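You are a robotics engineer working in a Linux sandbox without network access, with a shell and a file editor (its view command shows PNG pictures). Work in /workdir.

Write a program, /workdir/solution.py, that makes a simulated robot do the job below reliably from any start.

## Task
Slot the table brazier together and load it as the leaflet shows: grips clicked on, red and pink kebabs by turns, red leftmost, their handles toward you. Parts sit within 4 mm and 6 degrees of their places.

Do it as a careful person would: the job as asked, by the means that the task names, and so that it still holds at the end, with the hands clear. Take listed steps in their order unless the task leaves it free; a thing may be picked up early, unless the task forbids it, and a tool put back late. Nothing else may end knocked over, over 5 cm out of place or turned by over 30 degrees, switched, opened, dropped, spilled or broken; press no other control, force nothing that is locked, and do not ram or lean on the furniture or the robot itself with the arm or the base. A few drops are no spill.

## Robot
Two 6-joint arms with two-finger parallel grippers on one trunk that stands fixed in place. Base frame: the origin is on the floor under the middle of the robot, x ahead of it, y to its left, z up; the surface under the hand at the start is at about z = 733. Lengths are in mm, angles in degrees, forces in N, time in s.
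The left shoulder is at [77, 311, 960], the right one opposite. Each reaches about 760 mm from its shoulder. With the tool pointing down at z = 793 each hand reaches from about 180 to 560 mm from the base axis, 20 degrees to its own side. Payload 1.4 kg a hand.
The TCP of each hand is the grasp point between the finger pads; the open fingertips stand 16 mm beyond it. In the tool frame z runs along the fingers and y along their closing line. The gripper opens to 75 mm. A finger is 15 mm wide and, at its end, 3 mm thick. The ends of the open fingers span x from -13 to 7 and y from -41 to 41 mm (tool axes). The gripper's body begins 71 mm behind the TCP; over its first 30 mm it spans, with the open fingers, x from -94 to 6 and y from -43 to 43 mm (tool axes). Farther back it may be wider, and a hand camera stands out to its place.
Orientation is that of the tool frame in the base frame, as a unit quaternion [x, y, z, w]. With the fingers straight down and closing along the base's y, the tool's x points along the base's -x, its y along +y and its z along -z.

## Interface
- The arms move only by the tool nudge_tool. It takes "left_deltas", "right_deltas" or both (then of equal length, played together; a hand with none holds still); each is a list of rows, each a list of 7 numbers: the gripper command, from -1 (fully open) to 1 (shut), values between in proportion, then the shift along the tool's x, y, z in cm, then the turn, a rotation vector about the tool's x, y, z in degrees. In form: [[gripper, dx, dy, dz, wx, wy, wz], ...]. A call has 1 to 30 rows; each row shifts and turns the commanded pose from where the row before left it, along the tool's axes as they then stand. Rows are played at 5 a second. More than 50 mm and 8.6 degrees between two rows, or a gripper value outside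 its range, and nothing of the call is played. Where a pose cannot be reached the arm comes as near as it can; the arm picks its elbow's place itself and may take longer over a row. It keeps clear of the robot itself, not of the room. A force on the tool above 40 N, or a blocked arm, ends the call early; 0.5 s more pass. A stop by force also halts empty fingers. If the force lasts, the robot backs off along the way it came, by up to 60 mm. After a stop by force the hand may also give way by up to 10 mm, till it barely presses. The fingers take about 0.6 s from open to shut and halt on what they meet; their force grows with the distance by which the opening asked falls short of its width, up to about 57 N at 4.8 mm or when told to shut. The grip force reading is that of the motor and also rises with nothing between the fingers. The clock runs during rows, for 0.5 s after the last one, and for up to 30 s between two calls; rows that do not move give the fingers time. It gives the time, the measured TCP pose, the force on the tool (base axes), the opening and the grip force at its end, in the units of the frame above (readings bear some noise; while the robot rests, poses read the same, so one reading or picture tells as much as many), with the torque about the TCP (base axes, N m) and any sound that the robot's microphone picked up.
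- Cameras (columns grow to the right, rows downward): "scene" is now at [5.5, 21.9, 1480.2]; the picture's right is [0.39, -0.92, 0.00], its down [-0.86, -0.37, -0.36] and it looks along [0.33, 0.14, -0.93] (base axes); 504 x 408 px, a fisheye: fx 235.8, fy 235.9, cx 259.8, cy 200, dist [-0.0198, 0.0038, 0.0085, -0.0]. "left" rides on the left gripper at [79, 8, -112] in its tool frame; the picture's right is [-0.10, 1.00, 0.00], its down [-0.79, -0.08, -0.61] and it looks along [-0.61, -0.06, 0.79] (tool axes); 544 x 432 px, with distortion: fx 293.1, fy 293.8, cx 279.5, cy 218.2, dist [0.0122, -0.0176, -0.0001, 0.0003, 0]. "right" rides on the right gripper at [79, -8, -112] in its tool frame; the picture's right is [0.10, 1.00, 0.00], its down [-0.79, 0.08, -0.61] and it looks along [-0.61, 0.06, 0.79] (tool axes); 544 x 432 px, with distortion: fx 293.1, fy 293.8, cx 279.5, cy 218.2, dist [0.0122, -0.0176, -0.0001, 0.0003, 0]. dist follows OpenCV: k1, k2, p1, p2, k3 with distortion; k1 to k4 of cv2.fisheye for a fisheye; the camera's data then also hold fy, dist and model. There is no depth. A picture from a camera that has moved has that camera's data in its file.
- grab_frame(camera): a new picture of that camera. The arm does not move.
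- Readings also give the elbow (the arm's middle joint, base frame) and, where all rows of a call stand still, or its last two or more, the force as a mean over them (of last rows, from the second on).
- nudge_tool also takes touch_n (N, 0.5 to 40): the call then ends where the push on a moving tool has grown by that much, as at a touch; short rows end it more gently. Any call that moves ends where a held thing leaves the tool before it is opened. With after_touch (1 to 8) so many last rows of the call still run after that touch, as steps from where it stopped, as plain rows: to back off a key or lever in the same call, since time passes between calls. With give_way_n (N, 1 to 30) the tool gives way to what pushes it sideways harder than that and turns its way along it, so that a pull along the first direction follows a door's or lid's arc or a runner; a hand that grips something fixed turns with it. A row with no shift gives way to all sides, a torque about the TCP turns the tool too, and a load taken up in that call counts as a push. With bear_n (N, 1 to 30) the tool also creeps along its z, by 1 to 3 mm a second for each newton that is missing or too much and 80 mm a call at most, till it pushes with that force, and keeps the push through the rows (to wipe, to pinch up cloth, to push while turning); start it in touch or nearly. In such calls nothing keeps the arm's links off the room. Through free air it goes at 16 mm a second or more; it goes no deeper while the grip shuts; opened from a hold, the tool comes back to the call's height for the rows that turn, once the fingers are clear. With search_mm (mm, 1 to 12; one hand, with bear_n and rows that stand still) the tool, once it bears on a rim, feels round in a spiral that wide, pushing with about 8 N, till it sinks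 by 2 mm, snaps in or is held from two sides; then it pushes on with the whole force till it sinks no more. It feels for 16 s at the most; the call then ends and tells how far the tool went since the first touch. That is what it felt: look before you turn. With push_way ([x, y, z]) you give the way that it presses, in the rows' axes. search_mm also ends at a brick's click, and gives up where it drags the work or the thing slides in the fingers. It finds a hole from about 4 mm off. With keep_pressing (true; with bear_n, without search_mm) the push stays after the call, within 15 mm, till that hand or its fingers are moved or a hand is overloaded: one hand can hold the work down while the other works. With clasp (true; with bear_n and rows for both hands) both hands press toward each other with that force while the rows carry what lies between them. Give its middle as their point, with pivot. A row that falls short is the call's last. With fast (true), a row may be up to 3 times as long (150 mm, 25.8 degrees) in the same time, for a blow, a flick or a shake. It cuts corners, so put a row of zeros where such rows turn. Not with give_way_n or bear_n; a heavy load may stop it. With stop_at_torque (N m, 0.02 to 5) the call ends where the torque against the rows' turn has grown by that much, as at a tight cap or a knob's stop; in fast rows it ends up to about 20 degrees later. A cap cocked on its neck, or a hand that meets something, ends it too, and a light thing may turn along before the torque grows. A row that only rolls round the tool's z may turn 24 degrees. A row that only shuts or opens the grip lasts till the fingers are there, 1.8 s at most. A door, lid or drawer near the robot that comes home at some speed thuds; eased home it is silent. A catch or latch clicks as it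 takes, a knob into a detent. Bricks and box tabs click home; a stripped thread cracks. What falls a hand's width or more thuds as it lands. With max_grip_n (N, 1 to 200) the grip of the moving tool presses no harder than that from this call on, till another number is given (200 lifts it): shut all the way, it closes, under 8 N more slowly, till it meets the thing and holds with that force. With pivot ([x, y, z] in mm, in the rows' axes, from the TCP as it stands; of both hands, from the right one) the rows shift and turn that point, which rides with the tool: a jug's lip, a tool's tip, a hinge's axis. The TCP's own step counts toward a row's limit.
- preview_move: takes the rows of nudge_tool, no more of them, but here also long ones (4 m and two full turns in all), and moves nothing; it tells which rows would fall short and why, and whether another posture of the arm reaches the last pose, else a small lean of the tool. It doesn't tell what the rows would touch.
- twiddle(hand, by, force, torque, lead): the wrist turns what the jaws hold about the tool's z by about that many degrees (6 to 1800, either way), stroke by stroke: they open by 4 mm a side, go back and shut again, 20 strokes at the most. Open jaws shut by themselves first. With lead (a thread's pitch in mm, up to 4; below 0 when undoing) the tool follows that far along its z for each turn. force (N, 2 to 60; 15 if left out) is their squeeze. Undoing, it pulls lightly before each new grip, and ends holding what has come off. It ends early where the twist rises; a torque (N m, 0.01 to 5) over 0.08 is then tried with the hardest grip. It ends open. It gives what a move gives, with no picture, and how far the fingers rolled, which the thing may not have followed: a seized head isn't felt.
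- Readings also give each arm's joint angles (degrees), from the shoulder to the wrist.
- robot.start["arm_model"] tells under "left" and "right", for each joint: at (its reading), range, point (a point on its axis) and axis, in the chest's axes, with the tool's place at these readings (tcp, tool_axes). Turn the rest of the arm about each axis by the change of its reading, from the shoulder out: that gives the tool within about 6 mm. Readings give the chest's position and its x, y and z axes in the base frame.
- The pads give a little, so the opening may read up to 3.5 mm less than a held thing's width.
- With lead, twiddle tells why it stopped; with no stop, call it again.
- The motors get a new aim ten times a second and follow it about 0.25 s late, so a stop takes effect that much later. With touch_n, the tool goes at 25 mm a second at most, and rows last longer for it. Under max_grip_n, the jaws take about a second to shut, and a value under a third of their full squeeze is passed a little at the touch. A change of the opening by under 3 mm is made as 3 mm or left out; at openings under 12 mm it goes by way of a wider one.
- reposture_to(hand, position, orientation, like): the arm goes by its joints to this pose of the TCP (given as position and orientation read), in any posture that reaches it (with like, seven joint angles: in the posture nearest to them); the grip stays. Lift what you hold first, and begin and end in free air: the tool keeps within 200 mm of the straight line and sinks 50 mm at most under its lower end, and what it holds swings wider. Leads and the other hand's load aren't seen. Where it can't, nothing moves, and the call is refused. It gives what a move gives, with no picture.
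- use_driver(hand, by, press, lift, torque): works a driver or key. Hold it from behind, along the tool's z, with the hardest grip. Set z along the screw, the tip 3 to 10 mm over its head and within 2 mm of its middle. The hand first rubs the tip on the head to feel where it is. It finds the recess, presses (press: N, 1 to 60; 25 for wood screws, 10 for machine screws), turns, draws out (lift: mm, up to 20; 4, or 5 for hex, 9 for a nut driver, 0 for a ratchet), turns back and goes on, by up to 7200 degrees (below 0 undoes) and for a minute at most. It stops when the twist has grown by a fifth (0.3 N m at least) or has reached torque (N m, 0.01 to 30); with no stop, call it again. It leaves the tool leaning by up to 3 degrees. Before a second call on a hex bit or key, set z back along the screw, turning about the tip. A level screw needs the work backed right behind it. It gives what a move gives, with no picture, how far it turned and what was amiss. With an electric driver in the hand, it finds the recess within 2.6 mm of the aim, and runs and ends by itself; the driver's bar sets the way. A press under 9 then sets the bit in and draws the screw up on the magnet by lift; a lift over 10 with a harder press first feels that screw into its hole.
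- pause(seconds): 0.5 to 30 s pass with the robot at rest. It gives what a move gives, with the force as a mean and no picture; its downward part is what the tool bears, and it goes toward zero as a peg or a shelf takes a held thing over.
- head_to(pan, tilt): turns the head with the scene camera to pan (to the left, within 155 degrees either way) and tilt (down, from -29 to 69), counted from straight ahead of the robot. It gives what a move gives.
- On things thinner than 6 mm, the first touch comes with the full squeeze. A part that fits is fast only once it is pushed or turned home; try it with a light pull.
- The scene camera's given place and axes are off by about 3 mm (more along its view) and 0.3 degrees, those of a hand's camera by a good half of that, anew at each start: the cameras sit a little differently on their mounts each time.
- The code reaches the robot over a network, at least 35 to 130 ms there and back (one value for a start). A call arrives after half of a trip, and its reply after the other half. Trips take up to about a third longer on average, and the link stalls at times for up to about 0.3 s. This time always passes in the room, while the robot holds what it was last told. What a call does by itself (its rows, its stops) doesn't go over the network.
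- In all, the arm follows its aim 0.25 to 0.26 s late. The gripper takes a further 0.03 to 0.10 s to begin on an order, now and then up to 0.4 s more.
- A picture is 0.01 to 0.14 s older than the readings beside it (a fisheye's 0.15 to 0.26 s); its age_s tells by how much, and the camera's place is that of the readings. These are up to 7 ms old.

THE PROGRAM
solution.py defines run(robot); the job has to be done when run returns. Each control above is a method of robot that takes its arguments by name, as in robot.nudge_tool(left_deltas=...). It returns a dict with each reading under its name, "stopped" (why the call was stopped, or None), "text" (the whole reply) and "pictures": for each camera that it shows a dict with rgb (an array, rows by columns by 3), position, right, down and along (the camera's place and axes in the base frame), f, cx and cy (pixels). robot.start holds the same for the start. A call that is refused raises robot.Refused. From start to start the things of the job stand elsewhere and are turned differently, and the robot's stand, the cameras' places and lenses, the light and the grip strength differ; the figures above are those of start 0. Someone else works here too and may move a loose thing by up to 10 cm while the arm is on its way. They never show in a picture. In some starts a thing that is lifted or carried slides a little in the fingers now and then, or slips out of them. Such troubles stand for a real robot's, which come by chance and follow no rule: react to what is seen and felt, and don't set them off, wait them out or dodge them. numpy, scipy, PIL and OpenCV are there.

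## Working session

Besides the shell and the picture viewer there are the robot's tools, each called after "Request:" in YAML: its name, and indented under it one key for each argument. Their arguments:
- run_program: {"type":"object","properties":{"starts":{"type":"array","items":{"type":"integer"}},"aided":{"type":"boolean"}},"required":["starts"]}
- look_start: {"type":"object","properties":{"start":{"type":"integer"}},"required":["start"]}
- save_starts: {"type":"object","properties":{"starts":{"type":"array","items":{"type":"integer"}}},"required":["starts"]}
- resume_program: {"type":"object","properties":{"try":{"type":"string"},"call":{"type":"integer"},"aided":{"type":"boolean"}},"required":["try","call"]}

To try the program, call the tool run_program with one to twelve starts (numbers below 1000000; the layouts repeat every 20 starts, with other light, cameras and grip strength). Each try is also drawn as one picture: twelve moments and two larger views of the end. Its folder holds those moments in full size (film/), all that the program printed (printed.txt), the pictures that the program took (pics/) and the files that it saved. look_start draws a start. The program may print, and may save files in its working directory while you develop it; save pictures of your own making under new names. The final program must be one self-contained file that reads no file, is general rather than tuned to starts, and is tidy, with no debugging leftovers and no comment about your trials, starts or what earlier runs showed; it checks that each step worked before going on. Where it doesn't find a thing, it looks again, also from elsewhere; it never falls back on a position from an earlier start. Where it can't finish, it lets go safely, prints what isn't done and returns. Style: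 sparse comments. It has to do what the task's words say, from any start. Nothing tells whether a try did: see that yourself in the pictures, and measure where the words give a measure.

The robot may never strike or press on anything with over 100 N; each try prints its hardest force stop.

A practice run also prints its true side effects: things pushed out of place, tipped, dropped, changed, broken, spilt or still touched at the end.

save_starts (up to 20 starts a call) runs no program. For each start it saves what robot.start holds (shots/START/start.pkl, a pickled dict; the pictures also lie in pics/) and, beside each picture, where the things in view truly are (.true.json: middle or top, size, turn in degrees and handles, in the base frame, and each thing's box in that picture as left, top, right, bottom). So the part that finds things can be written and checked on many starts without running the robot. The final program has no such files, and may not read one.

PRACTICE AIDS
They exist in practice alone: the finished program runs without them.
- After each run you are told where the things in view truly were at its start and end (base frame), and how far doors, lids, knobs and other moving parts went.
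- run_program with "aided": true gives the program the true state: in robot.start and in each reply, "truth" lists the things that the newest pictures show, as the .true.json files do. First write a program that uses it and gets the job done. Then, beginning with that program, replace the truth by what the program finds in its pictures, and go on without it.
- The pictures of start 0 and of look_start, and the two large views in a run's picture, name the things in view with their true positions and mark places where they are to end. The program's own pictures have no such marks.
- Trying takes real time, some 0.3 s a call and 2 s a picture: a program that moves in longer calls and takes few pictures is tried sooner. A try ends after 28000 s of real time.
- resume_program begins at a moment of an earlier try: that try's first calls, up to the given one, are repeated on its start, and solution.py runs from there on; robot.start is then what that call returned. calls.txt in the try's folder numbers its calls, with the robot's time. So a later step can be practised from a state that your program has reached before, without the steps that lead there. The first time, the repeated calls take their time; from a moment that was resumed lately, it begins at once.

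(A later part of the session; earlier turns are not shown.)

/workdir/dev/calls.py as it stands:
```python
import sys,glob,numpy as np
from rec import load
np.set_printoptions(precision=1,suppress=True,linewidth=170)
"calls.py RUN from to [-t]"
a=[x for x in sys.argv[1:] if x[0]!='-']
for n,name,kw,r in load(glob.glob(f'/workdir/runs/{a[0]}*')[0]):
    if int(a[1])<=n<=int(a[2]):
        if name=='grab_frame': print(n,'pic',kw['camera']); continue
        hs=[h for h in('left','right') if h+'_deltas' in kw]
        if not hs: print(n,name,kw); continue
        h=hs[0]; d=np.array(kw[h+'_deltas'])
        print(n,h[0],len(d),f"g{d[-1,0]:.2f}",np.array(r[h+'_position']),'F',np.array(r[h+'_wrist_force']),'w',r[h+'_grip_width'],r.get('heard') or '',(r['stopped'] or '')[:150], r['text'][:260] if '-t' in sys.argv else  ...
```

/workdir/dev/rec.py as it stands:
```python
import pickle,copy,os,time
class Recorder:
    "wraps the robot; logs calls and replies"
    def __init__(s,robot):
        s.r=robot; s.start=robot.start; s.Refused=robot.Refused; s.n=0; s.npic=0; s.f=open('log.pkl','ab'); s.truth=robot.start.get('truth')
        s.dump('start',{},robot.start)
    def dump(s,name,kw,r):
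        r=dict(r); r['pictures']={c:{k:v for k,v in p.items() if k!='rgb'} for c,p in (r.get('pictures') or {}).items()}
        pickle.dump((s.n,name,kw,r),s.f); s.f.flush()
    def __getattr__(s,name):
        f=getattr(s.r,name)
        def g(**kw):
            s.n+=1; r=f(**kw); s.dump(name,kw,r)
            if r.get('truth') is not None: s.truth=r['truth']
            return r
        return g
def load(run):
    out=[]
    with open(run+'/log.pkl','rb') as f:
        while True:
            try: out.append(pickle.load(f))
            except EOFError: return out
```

```bash
cd /workdir; ls; wc -l src/*.py; cat src/j_job.py
```

```text
bak
dev
pics
runs
shots
solution.py
src
start0
truths.txt
v
   160 src/a_geometry.py
   248 src/b_shapes.py
   189 src/c_belief.py
   253 src/d_vision.py
   409 src/e_search.py
   287 src/f_motion.py
   288 src/g_looking.py
   199 src/h_grasps.py
   284 src/i_handling.py
   508 src/j_job.py
  2825 total
from i_handling import *  # DEV


# ---------------------------------------------------------------- job

def stage(kind, spots, rise, entry, play, dip=0, hops=((0, 0),), halt=0, steps=(-3,), safe=4.5, turns=(0, 180),
          snap=False, on=None, rails=0):
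    """One picture of the leaflet. The spots are in the frame of the base, whose x points to the robot's left.
    A part comes in from `rise` above its spot, meets its guides at `entry` and is within them `dip` lower; if it
    catches, it is tried a little aside, by each of the `hops`. It is aimed anew at the height `halt`, with the
    fingertips no lower than `rails` over the table, and goes on down by the heights in `steps`. It may be let go
    below `safe`, from where its weight takes it home, and is left with `play`."""
    return SimpleNamespace(**locals())


def notches(xs):
    return [shift(x, 0, FLOOR + SIDE_RISE + NOTCH + 1) @ turn("z", -90) for x in xs]


AROUND = ((0, 0), (0, 1.5), (0, -1.5), (2, 0), (-2, 0))
ACROSS = [(0, y) for y in (0, 0.7, -0.7, 1.4, -1.4, 0, 2.1, -2.1)]
STAGES = [
    stage("end_plate", [shift(x, 0, FLOOR) @ turn("z", 90) for x in (END_X, -END_X)], 55, 20,
          (0.6, 0.5, 0.6, 1, 0.2, 0.3), 10, AROUND, safe=9),
    stage("side_plate", [shift(0, y, FLOOR + SIDE_RISE) for y in (SIDE_Y, -SIDE_Y)], 88, 65,
          (0.7, 0.7, 0.6, 1, 0.2, 0.3), 10, AROUND, 42, (24, 10, -3), 18),
    stage("grate", [shift(0, 0, FLOOR + LEDGE)], 100, 70, (9, 9, 0.6, 0.2, 0.2, 9), 10, halt=7),
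    stage("briquette", [shift(x, 0, FLOOR + LEDGE + 18.8) for x in (68, -68)], 90, 12, (9, 9, 0.7, 2, 0.5, 9),
          halt=2, steps=(), safe=14, rails=FLOOR + LEDGE + 15),
    stage("grip", [shift(x, 0, FLOOR + TAB_TOP - 16) @ turn("z", 90) for x in (END_X, -END_X)], 50, 16,
          (1, 0.5, 1, 1, 1, 1), 5, ACROSS, safe=9.5, snap=True, on="end_plate"),
    stage("red_kebab", notches(NOTCHES[::-2]), 45, 8, (9, 1, 0.7, 3, 0.5, 0.7), steps=(-1.5,), turns=(0,)),
    stage("pink_kebab", notches(NOTCHES[-2::-2]), 45, 8, (9, 1, 0.7, 3, 0.5, 0.7), steps=(-1.5,), turns=(0,))]
# A skewer that fell may lie on its edge. Let go at a slant, it tips flat whichever way it lay.
SLANTS = [shift(0, 1.6 * side, 2.5) @ turn("x", 21 * side) for side in (1, -1)]
PARTS = [stage.kind for stage in STAGES]
PASSING, GIVE_UP = 6.0, 7
SMALL = ("briquette", "grip")
MOVABLE = SMALL + ("grate",)
TROUBLES = (Setback, ArithmeticError, LookupError, ValueError)


def by_air(kind, g):
    """Whether a thing held in this grasp goes straight to the other hand, rather than by way of the table."""
    return "plate" in kind or g.style == "ends"


def reach_cost(belief, bases):
    """How awkward the hardest seats are for each pose of the base, by grasps in which their parts can come."""
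    bases, total = bases @ turn("z", 180 * (heading(bases) < 0)), 0
    for stage, spot in ((STAGES[1], 1), (STAGES[2], 0), (STAGES[5], 0), (STAGES[6], 0)):
        choices, names, best = grasps(stage.kind), belief.named(stage.kind), 8
        plain = choices.cost == 0
        for hand, angle in itertools.product(HANDS, stage.turns):
            usable = np.full(plain.sum(), stage.kind == "side_plate" or not names)
            for name in names:
                picks = grasps_at(hand, stage.kind, belief.pose(name))[plain]
                usable |= np.isfinite(rate(belief, hand, name, belief.pose(name), picks, 0, 4, 3.5))
            tools = (bases @ stage.spots[spot] @ turn("z", angle))[:, None] @ choices.pose[plain][usable]
            costs = awkwardness(belief, hand, tools, shift(z=stage.rise) @ tools, 4) + (hand == "right") * (spot == 1)
            best = np.minimum(best, costs.min(1, initial=8))
        total = total + best ** 3
    return np.cbrt(total)


def floor_room(belief, names, points):
    """Distance of points on the table from the footprints of the named things."""
    free = np.uint8(relief(belief, names) == 0)
    signed = cv2.distanceTransform(free, cv2.DIST_L2, 5) - cv2.distanceTransform(1 - free, cv2.DIST_L2, 5)
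    return 2 * sample(signed, cells(points))


def rim_room(belief, names, bases):
    """Room between the named things and the rim of the base, for each of its poses."""
    ring = np.array(rounded(150, 102.5, 10))
    rim = np.vstack([np.linspace(a, b, int(norm(a - b) / 14) + 1, False) for a, b in zip(ring, np.roll(ring, 1, 0))])
    return floor_room(belief, names, carry(bases, np.c_[rim, np.zeros(len(rim))])).min(1)


def plan_slide(belief, leeway):
    """Poses that slide the base past its neighbours till it lies across, with all its seats in reach.
    Parts that are easily moved may be in the way, at a price."""
    start, loose = belief.pose("base"), belief.named(*MOVABLE)
    askew = abs(wrap(heading(start) - 90, 180))
    if askew < 15.5 and reach_cost(belief, start[None])[0] < 2.8 + leeway:
        return []
    axes = span(120, 8), span(128, 8), span(110 if askew > 40 else 20 + 5 * round(askew / 5), 5)
    dx, dy, angle = grid(*axes)
    poses = shift(dx, dy) @ start @ turn("z", angle)
    room = rim_room(belief, set(belief.things) - {"base", *loose}, poses)
    crowding = np.minimum(np.exp((14 - room) / 5), 1e4)
    spacing = np.array([rim_room(belief, [name], poses) for name in loose]).reshape(-1, len(poses))
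    large = np.array([name == "grate" for name in loose])
    hindrance = crowding + (5 + 5 * large) @ ramp(spacing, 18, 8)
    index = np.arange(len(poses)).reshape([len(axis) for axis in axes])
    edges = []
    for step in list(itertools.product((-1, 0, 1), repeat=3))[14:]:
        a, b = (index[tuple(slice(max(s * k, 0), n + min(s * k, 0)) for k, n in zip(step, index.shape))].ravel()
                for s in (1, -1))
        edges.append((norm(np.array(step) * (8, 8, 12)) * (1 + (hindrance[a] + hindrance[b]) / 4), a, b))
    weight, a, b = np.concatenate(edges, 1)
    graph = coo_matrix((weight, (a.astype(int), b.astype(int))), (len(poses),) * 2)
    cost, before = dijkstra(graph, False, len(poses) // 2, return_predecessors=True)
    askew = np.abs(wrap(heading(poses) - 90, 180))
    hemmed = (120 + 200 * large) @ ramp(spacing + 12 * large[:, None], 32, 20)
    cost += np.where(askew < 14, 60 * crowding + hemmed + 2 * askew, np.inf)
    cost += 5 * np.maximum(np.abs(poses[:, 0, 3] - 485) - 20, 0)
    goals = np.r_[np.argsort(cost)[:400], np.argsort(cost + 1e4 * (poses[:, 0, 3] > 495))[:400]]
    route = [goals[np.argmin(cost[goals] + 20 * np.maximum(reach_cost(belief, poses[goals]), 2) ** 3)]]
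    while before[route[-1]] >= 0:
        route.append(before[route[-1]])
    note("slide", poses[route[0]][:2, 3], heading(poses[route[0]]), room[route[::-1]].round(), reach_cost(belief, poses[route[:1]]))  # DEV
    return list(poses[route[-2::-1]])


def blockers(belief, route):
    """The parts that the base would brush on its route, or hem in at the end."""
    rooms = {name: rim_room(belief, [name], np.array(route)) for name in belief.named(*MOVABLE) * bool(route)}
    return [name for name, room in rooms.items() if room.min() < 8 or room[-1] < 20 * (name != "grate")]


class Job(Handler):
    """Works through the leaflet."""

    def __init__(self, robot):
        super().__init__(robot)
        self.setbacks, self.slides, self.route, self.relayed = 0, 0, [], []

    def slide_base(self, route):
        """Pinches the rim of the base and slides it along the first part of the route."""
        B, choices, route = self.belief, grasps("base"), route[:9]
        costs = np.array([[rate(B, hand, "base", T, choices) for T in [B.pose("base")] + route]
                          for hand in HANDS]).max(1) + choices.cost
        move = to_vector(inv(B.pose("base")) @ route[-1])
        push = unit(np.r_[move[:2], 130 * move[5] * DEG])
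        costs += np.abs(130 * push[2] - choices.pose[:, 0, 3] * push[1] + choices.pose[:, 1, 3] * push[0]) / 50
        if not np.isfinite(costs.min()):
            if len(route) == 1:
                raise Setback("no hold on the base")
            return self.slide_base(route[:len(route) // 2])
        k, best = np.unravel_index(costs.argmin(), costs.shape)
        hand, g = HANDS[k], choices[best]
        self.seize(hand, "base", g)
        local = inv(B.pose("base")) @ B.pose(hand)
        try:
            for T in route:
                if self.glide(hand, T @ local, 45):
                    raise Setback("the base is stuck")
            self.settle(hand, T @ local, 1.5, 5)
            note("slid", to_vector(inv(T) @ B.pose("base")), self.trim[hand])  # DEV
        finally:
            self.let_go(hand, "base")
            T = B.pose("base")
            B.put("base", "base", shift(*T[:2, 3], TABLE) @ turn("z", heading(T)), [5, 5, 0.4, 0.1, 0.1, 2.5])
        self.glide(hand, shift(z=60) @ B.pose(hand))
        self.confirm("base", hand, "scene")

    def places(self, stage):
        """The ways in which a part may sit in the first free spot of a stage."""
        facing = turn("z", 0 if heading(self.belief.pose("base")) > 0 else 180)
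        taken = {place.spot: name for name, place in self.placed.items()}
        rolled = "kebab" in stage.kind and stage.kind in map(KINDS.get, self.tumbled - set(self.placed))
        for k, spot in enumerate(stage.spots):
            if (stage.kind, k) not in taken:
                on = taken.get((stage.on, k), "base")
                pose = (facing if on == "base" else inv(self.placed[on].pose) @ facing) @ spot
                return [SimpleNamespace(stage=stage, on=on, pose=pose @ turn("z", angle), spot=(stage.kind, k),
                                        slant=slant)
                        for angle in stage.turns for slant in (SLANTS if rolled else [np.eye(4)])]
        return []

    def strays(self):
        """The parts that lie loose on or in the brazier."""
        B = self.belief
        loose = [name for name in B.named(*PARTS) if name not in self.placed and B.things[name].parent not in HANDS]
        points = {name: carry(B.relative(name, "base")[0], B.shape(name).skin) for name in loose}
        return [name for name in loose if (np.abs(points[name][:, :2]) < (140, 92)).all(1).any()]

    def is_free(self, place):
        path = shift(z=np.arange(0, place.stage.rise, 5)) @ self.belief.pose(place.on) @ place.pose
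        return distance_to(self.belief, self.strays(), carry(path, SHAPES[place.stage.kind].skin), 5).min() > 4

    def seat_costs(self, hand, name, places, choices, **limits):
        B, costs = self.belief, np.full((len(places), len(choices)), np.inf)
        usable = np.isin(choices.style, ("flat", "edge"))
        held = choices[usable]
        held.pose = held.held
        for row, place in zip(costs, places * int(usable.any())):
            T = shift(z=9 * bool(place.stage.rails)) @ B.pose(place.on) @ place.pose @ place.slant
            row[usable] = rate(B, hand, name, T, held, place.stage.rise, **limits)
            if len(place.stage.hops) > 1:
                # Pushed by a hand that leans much, a part locks in its guides.
                row[usable] += (tilt(T @ held.pose) / 39) ** 10
        return costs

    def onward_costs(self, name, places):
        """For each hand and grasp: the cost of seating the thing, and of doing so or else passing it on."""
        choices, onward = grasps(KINDS[name]), {}
        direct = {hand: self.seat_costs(hand, name, places, choices).min(0) for hand in HANDS}
        for hand in HANDS:
            theirs, costs = direct[OTHER[hand]], direct[hand].copy()
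            theirs = np.where(theirs <= np.sort(theirs)[5], theirs, np.inf)
            for k in np.flatnonzero((choices.style == "flat") & (costs > 2 * PASSING)):
                g = choices[k]
                taken = taking_costs(hand, g, inv(g.held), choices, theirs) if by_air(KINDS[name], g) else theirs
                costs[k] = min(costs[k], 2 * PASSING + min(taken.min(), theirs.min() + 15))
            onward[hand] = costs + choices.cost
        return direct, onward

    def pick_costs(self, hand, name, T):
        """The grasps on a thing at T, and their costs. After setbacks, tighter ones count and chance has a say."""
        choices = grasps_at(hand, self.belief.things[name].kind, T)
        gaps = [gap(pose, choices.pose) for side, thing, pose in self.missed if (side, thing) == (hand, name)]
        misses = sum((far < 10) & (angle < 12) for far, angle in gaps)
        chance = self.rng.uniform(0, 0.7 * self.setbacks, len(choices)) + 3 * misses ** 2
        chance[straddles(self.belief, self.belief.named("tray", "base"), T @ choices.pose, choices.opening)] = np.inf
        margin = max(2.5 - 0.7 * self.setbacks, 0.3)
        return choices, rate(self.belief, hand, name, T, choices, 0, margin, 2 * margin - 3) + choices.cost + chance

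    def choose(self, names, places):
        """The hand, thing and grasp that begin the easiest way to one of the places."""
        B, options, kind = self.belief, [], places[0].stage.kind
        direct, onward = self.onward_costs(names[0], places)
        for name, hand in itertools.product(names, HANDS):
            choices, first = self.pick_costs(hand, name, B.pose(name))
            first += burden(B, name, names)
            options += [(cost + seat, True, hand, name, g) for cost, seat, g in zip(first, direct[hand], choices)]
            options += [(cost + PASSING * (1 if by_air(kind, g) else 4), not by_air(kind, g), hand, name, g)
                        for cost, g in zip(first, choices)]
        best, choice = np.inf, None
        for cost, final, hand, name, g in sorted(options, key=lambda option: option[0]):
            if not final and cost + onward[OTHER[hand]].min() < best:
                cost += taking_costs(hand, g, inv(g.held), grasps(kind), onward[OTHER[hand]]).min()
            elif not final:
                continue
            if cost < best:
                best, choice = cost, (hand, name, g)
        if choice is None:
            raise Setback(f"no way to take a {kind} to its place")
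        note("choose", choice[:2], choice[2].style, to_vector(choice[2].pose), round(best, 1))  # DEV
        return choice

    def actual_grasp(self, hand, name):
        grasp = np.array([self.grasp[hand]], GRASP).view(np.recarray)
        grasp.held[0] = inv(self.belief.relative(name, hand)[0])
        return grasp

    def free_spots(self, hand, name, worth=lambda poses: 0):
        """Poses on free parts of the table in which the hand can leave the thing, the best first."""
        B, shape, g = self.belief, self.belief.shape(name), self.actual_grasp(hand, name)[0]
        rest = np.eye(4) if g.style == "flat" else self.origin[name]
        rest = shift(*-carry(rest, [shape.middle])[0]) @ rest
        low, high = B.fence + (230, -250)
        x, y, angle = self.rng.uniform((B.front, low, 0), (560, high, 360), (20000, 3)).T
        poses = grounded(shape, shift(x, y) @ turn("z", angle) @ rest)
        points = carry(poses, shape.skin[::len(shape.skin) // 60 + 1])
        room = floor_room(B, set(B.things) - {name}, points).min(1)
        free = (room > 12) & ((points[..., :2] > (B.front + 12, low)) & (points[..., 1:2] < high)).all((1, 2))
        for T in self.route:
            swept = inside(SHAPES["base"], carry(inv(T), points[free] * (1, 1, 0) + (TABLE + 6) * UP)).min(1)
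            free[free] = swept > (28 if KINDS[name] in SMALL else 14)
        poses, room = poses[free], room[free]
        costs = awkwardness(B, hand, poses @ g.held, shift(z=60) @ poses @ g.held)
        costs += (KINDS[name] in SMALL) * np.maximum(32 - room, 0) / 5
        poses, costs = poses[np.isfinite(costs)][:1200], costs[np.isfinite(costs)][:1200]
        if not len(poses):
            return []
        costs += worth(poses) + np.abs(poses[:, 1, 3]) / 150 + self.rng.uniform(0, 1, len(costs))
        roomy = (T for T in poses[np.argsort(costs)[:250]]
                 if clearance(B, hand, T @ g.held, g.opening, (name, OTHER[hand]), {}, sink=20) > 9)
        return list(itertools.islice(roomy, 30))

    def relay(self, hand, name, places):
        """Sets the thing down where either hand can take it anew and reach its place."""
        B, shape = self.belief, self.belief.shape(name)
        direct, onward = self.onward_costs(name, places)
        for h, (k, g) in itertools.product(HANDS, enumerate(grasps(KINDS[name]))):
            if by_air(KINDS[name], g):
                direct[h][k] = PASSING + taking_costs(h, g, inv(g.held), grasps(KINDS[name]), onward[OTHER[h]]).min()
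            direct[h][k] = min(direct[h][k], 40)

        def worth(poses):
            rests, best = np.array([settled(shape, T) for T in poses]), 99
            for h in HANDS:
                choices = grasps_at(h, KINDS[name], rests[0])
                usable = np.isfinite(choices.cost)
                tools = rests[:, None] @ choices.pose[usable]
                costs = awkwardness(B, h, tools, shift(z=50) @ tools) + (choices.cost + direct[h])[usable]
                best = np.minimum(best, costs.min(1))
            return best

        spots = self.free_spots(hand, name, worth)
        costs = [min((self.pick_costs(h, name, settled(shape, T))[1] + direct[h]).min() for h in HANDS) for T in spots]
        if not np.isfinite(costs).any():
            raise Setback(f"no spot to leave {name} for another grasp")
        note("relay", to_vector(spots[np.argmin(costs)]), np.round(costs[:8], 1), min(costs))  # DEV
        self.lower(hand, name, spots[np.argmin(costs + np.arange(len(costs)) / 20)])

    def carry_on(self, hand, name, due):
        """Seats the held thing or, if this grasp can't or its place is not ready for it, passes it on."""
        kind = KINDS[name]
        places = self.places(next(stage for stage in STAGES if stage.kind == kind))
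        costs = self.seat_costs(hand, name, places, self.actual_grasp(hand, name), least=0, tightest=-3)[:, 0]
        note("put", name, hand, places[0].spot, costs.round(1))  # DEV
        ready = kind == due.kind and self.is_free(places[0])
        if ready and costs.min() > 1.5 * PASSING and by_air(kind, self.grasp[hand]):
            meeting = self.meeting(hand, name, grasps(kind), self.onward_costs(name, places)[1][OTHER[hand]])
            if meeting:
                return self.hand_over(hand, name, *meeting)
            self.setbacks += 1
        if ready and np.isfinite(costs.min()):
            return self.put(hand, name, places[costs.argmin()])
        self.relayed.append(name)
        self.setbacks += self.relayed.count(name) > 3
        if "plate" in kind:
            return self.lower(hand, name, self.origin[name])
        return self.relay(hand, name, places)

    def clear_away(self, name):
        """Picks up a thing that is in the way."""
        if KINDS[name] == "grip" and name not in self.inspected:
            self.inspect(name)
        T = self.belief.pose(name)
        options = [(cost, hand, g) for hand in HANDS for g, cost in zip(*self.pick_costs(hand, name, T))]
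        cost, hand, g = min(options, key=lambda option: option[0])
        if not np.isfinite(cost):
            raise Setback(f"no way to move {name} aside")
        self.pick(hand, name, g)

    def at_hand(self, kind):
        """The parts of a kind that are still to be placed and whose poses are known well."""
        return [name for name in self.belief.named(kind) if name not in self.placed
                and (kind != "end_plate" or name in self.inspected)]

    def fetch(self, places):
        """Picks up a part for the places; what lies loose in the brazier comes first."""
        kind = places[0].stage.kind
        for name in self.strays():
            if KINDS[name] != kind:
                return self.clear_away(name)
        if not self.at_hand(kind):
            for name in set(self.belief.named(kind)) - set(self.placed):
                self.forget(name)
            self.search(kind)
        if not self.at_hand(kind):
            raise Setback(f"no {kind} found")
        for name in sorted(set(self.at_hand(kind)) - self.inspected) * (kind == "grip"):
            self.inspect(name)
        names = self.at_hand(kind)
        urgent = [name for name in names if name in self.strays() or name in self.tumbled and "kebab" in kind]
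        self.pick(*self.choose(urgent or names, places))

    def sits(self, name):
        misfit = self.misfit(name, self.placed[name]) if name in self.belief.things else np.full(6, 99)
        return norm(misfit[:3]) < 3.2 and norm(misfit[3:]) < 5

    def reconsider(self, name):
        """Settles by pictures from two sides whether a part is off its place or only seemed to be."""
        B, place, shots = self.belief, self.placed[name], []
        B.loosen(name, [2] * 6, shift(*centre(B, name)))
        for _ in range(2):
            self.glance(carry(B.pose(name), B.shape(name).corners), shots, (230, 330))
        seated = copy.deepcopy(B)
        seated.put(name, KINDS[name], B.relative(place.on, "base")[0] @ place.pose, [0.6] * 6, "base")
        trials = [(recall(seated, shots, name) + 0.04, seated), (max(recall(B, shots, name), 0.6), B)]
        note("reconsider", name, [round(t[0], 2) for t in trials], self.misfit(name, place))  # DEV
        adopt_best(B, trials)

    def reopen(self):
        """Counts the parts that do not sit in their places as not placed."""
        for name in list(self.placed):
            if name in self.belief.things and not self.sits(name):
                self.reconsider(name)
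            if not self.sits(name):
                print(f"{name} does not sit right")
                self.tumbled.add(name)
                del self.placed[name]

    def check(self):
        """Looks the finished brazier over from two sides."""
        B, shots = self.belief, []
        for name in self.placed:
            B.loosen(name, [0.7] * 6, shift(*centre(B, name)))
        points = carry(B.pose("base"), np.c_[rounded(140, 120, 40), [100] * 16])
        for _ in range(2):
            if self.glance(points, shots, (300, 400)):
                for name in B.named("grip", "red_kebab", "pink_kebab"):
                    found = track(B, self.view, name, self.slack(name))
                    note("check", name, round(found.seen), round(found.quality, 2), self.misfit(name, self.placed[name]))  # DEV
                    if found.seen > 15 and found.quality < 0.4:
                        raise Lost(name)
        self.reopen()

    def step(self):
        """Makes the next move. Returns whether the job is done."""
        B = self.belief
        if "base" not in B.things or not self.calibrated:
            self.search(*COUNTS)
            return False
        self.reopen()
        holding = [(hand, name) for hand in HANDS for name in B.held(hand)]
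        if not holding:
            self.route = [] if self.placed else plan_slide(B, 1.0 * self.slides)
        due = next(filter(self.places, STAGES), None)
        if holding:
            self.carry_on(*holding[0], due)
        elif blockers(B, self.route):
            self.clear_away(blockers(B, self.route)[0])
        elif self.route:
            self.slides += 1
            self.slide_base(self.route)
        elif due:
            self.fetch(self.places(due))
        else:
            self.check()
            return not any(map(self.places, STAGES))
        return False

    def back_off(self):
        """Ends all pressing and lifts low hands clear."""
        B = self.belief
        for hand in HANDS:
            self.trim[hand] = np.zeros(6)
            if B.pressing[hand]:
                self.bear(hand, 0.0)
            if not B.held(hand) and not self.asked[hand]:
                self.jaws(hand, B.opening[hand] + 16)
            if B.pose(hand)[2, 3] < TALLEST or clearance(B, hand, B.pose(hand), ignore=[OTHER[hand]]) < 10:
                rising = shift(z=[50, 35, 20, 0]) @ B.pose(hand)
                self.glide(hand, rising[np.argmax(B.solve(hand, rising)[1] > 0)], 50)

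    def recover(self, setback):
        """Looks at everything anew, and more closely at a thing that fell or was lost from sight."""
        B, name, shots = self.belief, getattr(setback, "name", None), []
        self.back_off()
        dropped = sorted(set(self.fallen) - set(self.placed))
        self.search()
        for other in dropped:
            self.find_fallen(other)
        if name not in B.things:
            return
        if KINDS[name] == "grip":
            self.inspected.discard(name)
        parent = B.things[name].parent
        if parent in HANDS:
            B.loosen(name, [8, 1, 8, 3, 20, 3], B.pose(parent))
            return self.confirm(name, "scene", parent)
        for _ in range(2):
            if self.glance(carry(B.pose(name), B.shape(name).corners), shots, (250, 350)):
                found = track(B, self.view, name, ([10, 10, 6, 6, 6, 8], shift(*centre(B, name))))
                if shows(found) and found.quality > 0.65:
                    return
        if name != "base":
            self.give_up_on(name)
            self.find_fallen(name)
        elif not self.placed:
            self.forget(name)

    def set_down(self, hand, name):
        """Leaves the held thing on a free spot, or else on whatever lies right below it."""
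        B, spots = self.belief, self.free_spots(hand, name)[:3]
        spots.insert(0 if "plate" in name else 3, self.origin[name])
        for T in spots:
            with contextlib.suppress(*TROUBLES):
                if B.held(hand):
                    self.lower(hand, name, T)
        if B.held(hand):
            drops = shift(z=-np.arange(0, 400, 2.0))
            points = carry(drops @ B.pose(name), B.shape(name).skin)
            room = np.minimum(distance_to(B, set(B.things) - {name}, points, 5), points[..., 2] - TABLE).min(1)
            self.glide(hand, drops[np.argmax(room < 1)] @ B.pose(hand), 40, contact=True)
            self.let_go(hand, name)
            self.glide(hand, shift(z=60) @ B.pose(hand))

    def retire(self):
        """Sets down whatever is still held and takes the hands away."""
        for hand in HANDS:
            with contextlib.suppress(*TROUBLES):
                self.back_off()
            for name in self.belief.held(hand):
                with contextlib.suppress(*TROUBLES):
                    self.set_down(hand, name)
            with contextlib.suppress(*TROUBLES):
                self.park(hand)

    def work(self):
        setback, furthest, moves = None, 0, 0
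        while self.setbacks <= GIVE_UP and moves < 45:
            try:
                if setback:
                    self.recover(setback)
                setback = None
                if self.step():
                    break
            except TROUBLES as trouble:
                note(__import__("traceback").format_exc())  # DEV
                print(f"setback: {trouble}")
                setback, self.setbacks = trouble, self.setbacks + 1
            moves += 1
            if len(self.placed) > furthest:
                furthest, self.setbacks, moves = len(self.placed), 0, 0
        self.retire()
        left = [name for name, kind in KINDS.items() if kind in PARTS and name not in self.placed]
        print("not done: " + ", ".join(left) if left else "the brazier is assembled and loaded")


def run(robot):
    Job(robot).work()
```

```bash
cd /workdir; cat src/i_handling.py
```

```text
from h_grasps import *  # DEV


# ---------------------------------------------------------------- handling

def shows(found):
    return found.ok and found.seen > 5


class Handler(Finder):
    """Picks things up, passes them from hand to hand and puts them down."""

    def __init__(self, robot):
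        super().__init__(robot)
        self.grasp, self.placed, self.missed = {}, {}, []

    def slack(self, name):
        hand = self.belief.things[name].parent
        if hand not in HANDS:
            return super().slack(name)
        rock = 0.3 if self.grasp[hand].style == "flat" and "plate" in name else 1.5
        return [4, 0.5, 4, rock, 8, rock], self.belief.pose(hand)

    def play(self, hand, commands, **options):
        """Also notices when a part has slipped out of the fingers."""
        B, stopped = self.belief, super().play(hand, commands, **options)
        if stopped and B.held(hand):
            self.take(self.robot.pause(seconds=1.5))
        for holder, name in [(holder, name) for holder in HANDS for name in B.held(holder) if name != "base"]:
            if B.opening[holder] < max(1, self.grasp[holder].width - 8):
                self.give_up_on(name)
                self.relax(holder)
                raise Setback(f"{name} has slipped out of the fingers")
        return stopped

    def confirm(self, name, *cameras):
        """Makes sure by the first camera that shows it well that the thing is where it is believed to be."""
        if not any(shows(self.observe(camera, [name])[name]) for camera in cameras):
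            raise Lost(name)

    def close_on(self, hand, name, g):
        B = self.belief
        width = self.jaws(hand, 0, g.force)
        note("closed", width, to_vector(B.relative(name, hand, g.pose)[0]))  # DEV
        if not max(g.width - 6, 1) < width < g.width + (13 if g.style == "skew" else 4):
            self.jaws(hand, g.opening, g.force)
            return False
        B.attach(name, hand)
        self.grasp[hand] = g
        if g.style == "skew":
            B.put(name, KINDS[name], inv(g.held), [0.01] * 6, hand)
            B.loosen(name, [3, 0.5, 2.5, 3, 4, 1], B.pose(hand))
        else:
            B.loosen(name, [0.7, 4, 0.7, 4, 1, 4], B.pose(hand))
            B.constrain(name, hand, np.eye(4), [99, 0.3, 99, 3 if g.style == "edge" else 0.4, 99, 0.6], g.pose)
        return True

    def let_go(self, hand, name, parent=None, resting=True):
        self.belief.attach(name, parent)
        if resting:
            self.relax(hand)
        self.jaws(hand, self.grasp[hand].opening, self.grasp[hand].force)
        self.trim[hand] = np.zeros(6)

    def seize(self, hand, name, g):
        """Looks at the thing from above, goes down and shuts the fingers on it."""
        B = self.belief

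        def over(height, depth=-g.run):
            return shift(z=height) @ B.pose(name) @ g.pose @ shift(z=depth)

        high = max(headroom(B, name, B.pose(name), over(0)), 20)
        self.missed.append((hand, name, g.pose))
        self.park(OTHER[hand])
        self.jaws(hand, g.opening)
        for _ in range(3):
            self.go(hand, over(high))
            self.confirm(name, hand)
            if gap(B.pose(hand), over(high))[0] < 8:
                break
        self.settle(hand, over(high), 2)
        self.glide(hand, over(0), 70)
        if gap(B.pose(hand), over(0))[0] < 7:
            self.settle(hand, over(0), 1.5)
            self.glide(hand, over(0, g.push), 40, contact=True)
        note("at grasp", self.lag(hand))  # DEV
        if gap(B.pose(hand), over(0, 0))[0] > 6 + g.push or not self.close_on(hand, name, g):
            self.glide(hand, over(max((B.pose(hand) - over(0))[2, 3], 0)))
            self.glide(hand, over(high))
            raise Setback(f"missed {name}")
        self.missed.pop()

    def pick(self, hand, name, g):
        B = self.belief
        self.seize(hand, name, g)
        T, self.origin[name] = B.pose(hand), B.pose(name)
        self.fallen.pop(name, None)
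        if self.glide(hand, shift(z=max(headroom(B, name, B.pose(name), T), g.lift)) @ T, 50):
            raise Setback(f"{name} did not come along")
        self.confirm(name, hand, "scene")
        note("in hand", B.opening[hand], to_vector(B.relative(name, hand, g.held)[0]))  # DEV

    def meeting(self, giver, name, choices, costs):
        """A pose in the air at which the other hand can take the thing, and its grasp there; or None."""
        B, taker = self.belief, OTHER[giver]
        local = B.relative(name, giver)[0]
        costs = taking_costs(giver, self.grasp[giver], local, choices, costs)
        usable = [k for k in np.argsort(costs)[:24] if np.isfinite(costs[k])]
        joints = self.rng.uniform((-70, 0, 0, -20, -70, -110), (10, 0, 0, 100, 70, 110), (1500, 6))
        tools = forward(giver, joints * (SIDE[giver], 1, 1, 1, 1, 1))
        tools[:, :3, 3] = self.rng.uniform((320, -90, 920), (470, 130, 1030), (len(tools), 3))
        spare = B.solve(giver, tools @ shift(z=-40))[1]
        spare = np.minimum(spare, B.solve(giver, tools)[1])
        tools, spare = tools[spare > 8], spare[spare > 8]
        taking = tools[:, None] @ local @ choices.pose[usable]
        theirs = np.minimum(B.solve(taker, taking)[1], B.solve(taker, taking @ shift(z=-55))[1])
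        spare = np.minimum(spare[:, None], theirs)
        cost = np.where(spare > 8, 40 / spare, np.inf) + costs[usable]
        cost += 1.5 * (tools[:, None, 2, 2] + taking[..., 2, 2])
        before = dict(B.joints)
        try:
            for i, k in zip(*np.unravel_index(np.argsort(cost, None)[:80], cost.shape)):
                g = choices[usable[k]]
                B.joints[giver] = B.solve(giver, tools[i])[0]
                both = np.array([taking[i, k], taking[i, k] @ shift(z=-55)])
                if (np.isfinite(cost[i, k]) and clearance(B, giver, tools[i], ignore=[taker]) > 25
                        and clearance(B, taker, both, g.opening, [name, giver]).min() > 25
                        and clearance(B, taker, both, g.opening, [name]).min() > 6):
                    return tools[i], g
        finally:
            B.joints.update(before)
        return None

    def hand_over(self, giver, name, T, g):
        B, taker = self.belief, OTHER[giver]

        def before(distance):
            return B.pose(name) @ g.pose @ shift(z=-distance)

        self.park(taker)
        self.go(giver, T)
        self.confirm(name, giver, "scene")
        self.jaws(taker, g.opening)
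        self.go(taker, before(55))
        self.confirm(name, taker, giver)
        self.glide(taker, before(42), 60, within=2)
        self.observe(taker, [name])
        self.settle(taker, before(42), 2)
        self.glide(taker, before(0), 50, contact=True)
        note("taking", self.lag(taker))  # DEV
        if not self.close_on(taker, name, g):
            self.glide(taker, B.pose(taker) @ shift(z=-55))
            raise Setback(f"missed {name}")
        self.follow(taker, [B.joints[taker]], contact=True)
        self.relax(giver)
        self.jaws(giver, self.grasp[giver].opening)
        self.glide(giver, B.pose(giver) @ shift(z=-40))
        self.park(giver)
        self.confirm(name, taker, "scene")

    def press(self, hand):
        """Pushes straight down, harder and harder, till a snap has been heard."""
        for force in (6, 12, 18, 24, 29, 33):
            if "snap" in self.heard or self.bear(hand, force):
                break
        if self.belief.pressing[hand]:
            self.bear(hand, 0.0)
        return "snap" in self.heard

    def bear(self, hand, force):
        self.belief.pressing[hand] = force
        note("press", force, to_vector(self.belief.pose(hand)), self.lag(hand), self.reply[hand + "_wrist_force"])  # DEV
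        return self.follow(hand, [self.aim[hand]], contact=True)

    def lower(self, hand, name, T):
        """Sets the held thing down at T, outside the brazier."""
        B = self.belief

        def over(height):
            return shift(z=height) @ T @ inv(B.relative(name, hand)[0])

        self.park(OTHER[hand])
        self.go(hand, over(50))
        self.observe(hand, [name])
        self.glide(hand, over(10), 60, within=2)
        self.glide(hand, over(-1), 40, contact=True)
        if (B.pose(name) - T)[2, 3] > 4:
            raise Setback(f"{name} does not reach the table")
        self.let_go(hand, name)
        enter(B, name, B.things[name].kind, settled(B.shape(name), T), 3)
        self.glide(hand, shift(z=60) @ B.pose(hand))
        self.confirm(name, hand, "scene")

    def misfit(self, name, place):
        return to_vector(inv(place.pose) @ self.belief.relative(name, place.on)[0])

    def compare(self, name, other, cameras):
        """Measures where the held thing is against another, in pictures from several sides."""
        views, fits = [], []
        for camera in cameras:
            fits.append(self.observe(camera, [name, other])[name])
            for view in views * fits[-1].moved:
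                fit(self.belief, view, [name])
                self.explain(view)
            views.append(self.view)
        if not any(map(shows, fits)):
            raise Lost(name)

    def put(self, hand, name, place):
        """Lowers the held thing into its place and lets go."""
        B, helper, stage = self.belief, OTHER[hand], place.stage
        focus = [name, place.on]

        def over(height, aside=(0, 0)):
            seat = B.pose(place.on) @ place.pose @ shift(*aside) @ place.slant
            return shift(z=height) @ seat @ inv(B.relative(name, hand)[0])

        def dips(aside):
            self.glide(hand, over(stage.entry + 4, aside), 40, within=0.6)
            self.glide(hand, over(stage.entry - stage.dip, aside), 25, contact=True)
            note("dip", aside, self.misfit(name, place), self.lag(hand))  # DEV
            return self.misfit(name, place)[2] < stage.entry - 0.6 * stage.dip

        self.park(helper)
        self.go(hand, over(stage.rise))
        if place.on != "base":
            B.loosen(place.on, [0.2, 0.2, 0.2, 0.7, 0.1, 0.1])
        support = self.observe(hand, focus)[place.on]
        if support.seen > 8 and not support.ok:
            self.confirm("base", "scene")
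        self.settle(hand, over(stage.rise), 3)
        B.loosen(name, [1, 0.2, 1, 0.2, 1, 0.2], B.pose(hand))
        mouth = carry(B.pose(place.on) @ place.pose, [(0, 0, stage.entry)])
        H = B.relative(name, place.on)[1]
        posted = any(self.aim_camera(helper, mouth, focus, H, (190, far), margin)
                     for far, margin in ((320, 45), (380, 45), (380, 34)))
        cameras, trim = [hand, helper if posted else "scene"], self.trim[hand]
        for _ in range(3):
            self.trim[hand] = trim
            self.glide(hand, over(stage.entry + 8), 60, within=2)
            note("blind", self.misfit(name, place))  # DEV
            self.compare(name, place.on, cameras)
            note("mouth", self.misfit(name, place), B.spread(name, place.on))  # DEV
            self.heard = ""
            if not stage.dip:
                self.settle(hand, over(stage.entry + 8))
            elif not any(map(dips, stage.hops)):
                continue
            if place.on != "base":
                # The support rocks in its sockets; the part takes it along to where it stands upright.
                B.put(place.on, KINDS[place.on], self.placed[place.on].pose, [0.5] * 6, "base")
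            halt = max(stage.halt, stage.rails - lowest(hand, over(0)[None], np.array([40.0]))[0])
            if stage.halt:
                self.glide(hand, over(halt), 40)
                self.observe(hand, [name])
                note("halt", halt, self.misfit(name, place))  # DEV
                self.settle(hand, over(halt), 0.8)
                note("halt", self.misfit(name, place))  # DEV
            for height in stage.steps:
                self.glide(hand, over(height), 40, contact=True)
                if self.misfit(name, place)[2] > height + 7:
                    break
            short = self.misfit(name, place)[2]
            note("down", self.misfit(name, place), self.lag(hand))  # DEV
            if "snap" in self.heard or short < stage.safe and (not stage.snap or self.press(hand)):
                break
        else:
            self.glide(hand, over(stage.rise))
            raise Setback(f"{name} does not go in")
        self.let_go(hand, name, "base", bool(stage.steps))
        self.placed[name] = place
        B.things[name].local = B.things[name].local @ inv(place.slant)
        sinking = [1, 1, 2 + max(short, 0), 2, 2, 1]
        B.loosen(name, sinking)
        B.constrain(name, place.on, place.pose, stage.play)
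        rise = max(headroom(B, name, B.pose(name), B.pose(hand)) + 10, stage.rise / 2)
        self.glide(hand, shift(z=rise) @ B.pose(hand), 70)
        found = self.observe(cameras[-1], [name])[name]
        if found.seen > 25 and not found.ok:
            B.loosen(name, sinking)
            raise Lost(name)
        if not shows(found):
            self.confirm(name, hand, "scene")
        note("placed", self.misfit(name, place))  # DEV
```

```bash
cd /workdir/dev; python3 lg.py 056_start214 -p | tail -80
```

```text
CK 425 r3 clock 720 p3:5/45 t=657
  choose ('left', 'pink_kebab3') edge [-22.9 1.8 10.1 -2. 163.4 -14.3] 5.4
  [429] L T:17/93/0.5 p2:9/92/0.2 p3*:17/80/1.1
  at grasp [0.5 0.3 0.9]
  closed 24.8 [1.2 -0.2 1. -0. -0.1 -0.1]
  [435] L T:16/94/1.4 p2:10/95/0.4 p3*:17/70/1.1
  in hand 23.0 [2. 0.1 4.5 -0.6 -4.4 -0.3]
CK 435 r3 clock 740 t=674
  put pink_kebab3 left ('pink_kebab', 0) [2.1 3.7]
  [437] L S1:58/94/1.0 G:55/79/0.4 g2:18/97/0.5 p3*:16/91/0.7 B*:0/0/0.0
  blind [0.1 1.1 19.1 20.7 -0.1 -0.1]
  [441] L S1:66/94/1.8 G:46/76/0.9 g2:19/93/0.3 p3*:18/90/0.6 B*:0/0/0.0
  [442] R S1:36/74/0.4 g1:17/87/1.4 S2:32/63/1.1 p3*:21/78/1.6 B*:0/0/0.0
  mouth [-1.1 1.4 14.2 20.6 4.3 -0.4] [0.3 0.3 0.5 1.8 0.3 0.3]
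  down [-0.1 1.8 2.5 21.1 0. 0.1] [-0.2 0.2 1.5]
  [448] R S1:38/75/1.6 g1:17/87/0.3 S2:32/67/0.8 p3*:16/81/1.8
  placed [0.1 0.4 5.2 0.3 0.1 -0.7]
CK 448 p3 clock 760 p3:5/6 t=701
CK 448 end t=701
```

```bash
cd /workdir/dev; python3 - <<'EOF'
from rec import load
import numpy as np
L=list(load('/workdir/runs/056_start214'))
for n,name,kw,reply in L:
    if 'truth' in reply and reply['truth']:
        for t in reply['truth']:
            if 'pink' in t['name'] :
                print(n,name,{k:(np.round(v,1).tolist() if not isinstance(v,(str,dict)) else v) for k,v in t.items() if k in('name','centre','yaw','tilt','size')})
    else: print(n,name, reply.get('left_position'), reply.get('left_grip_width'))
EOF
python3 calls.py 056_start214 440 450 | cut -c1-260
```

```text
440 l 6 g1.00 [462.5 125.8 876.8] F [0.4 0.  0.5] w 23.0   
441 pic left
442 pic right
443 l 3 g1.00 [462.2 126.  879.5] F [ 5.9 -3.  -0.4] w 23.0   
444 l 6 g1.00 [461.6 125.7 863.8] F [ 2.3 -0.9  2.9] w 23.0   
445 l 3 g1.00 [463.  124.1 864.7] F [-0.5  0.4 -1. ] w 23.0   
446 l 1 g0.15 [463.1 124.2 864.6] F [ 0.5  0.6 -0.1] w 32.1   
447 l 6 g0.15 [464.5 122.6 894. ] F [ 0.6  0.9 -3. ] w 32.1   
448 pic right
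```

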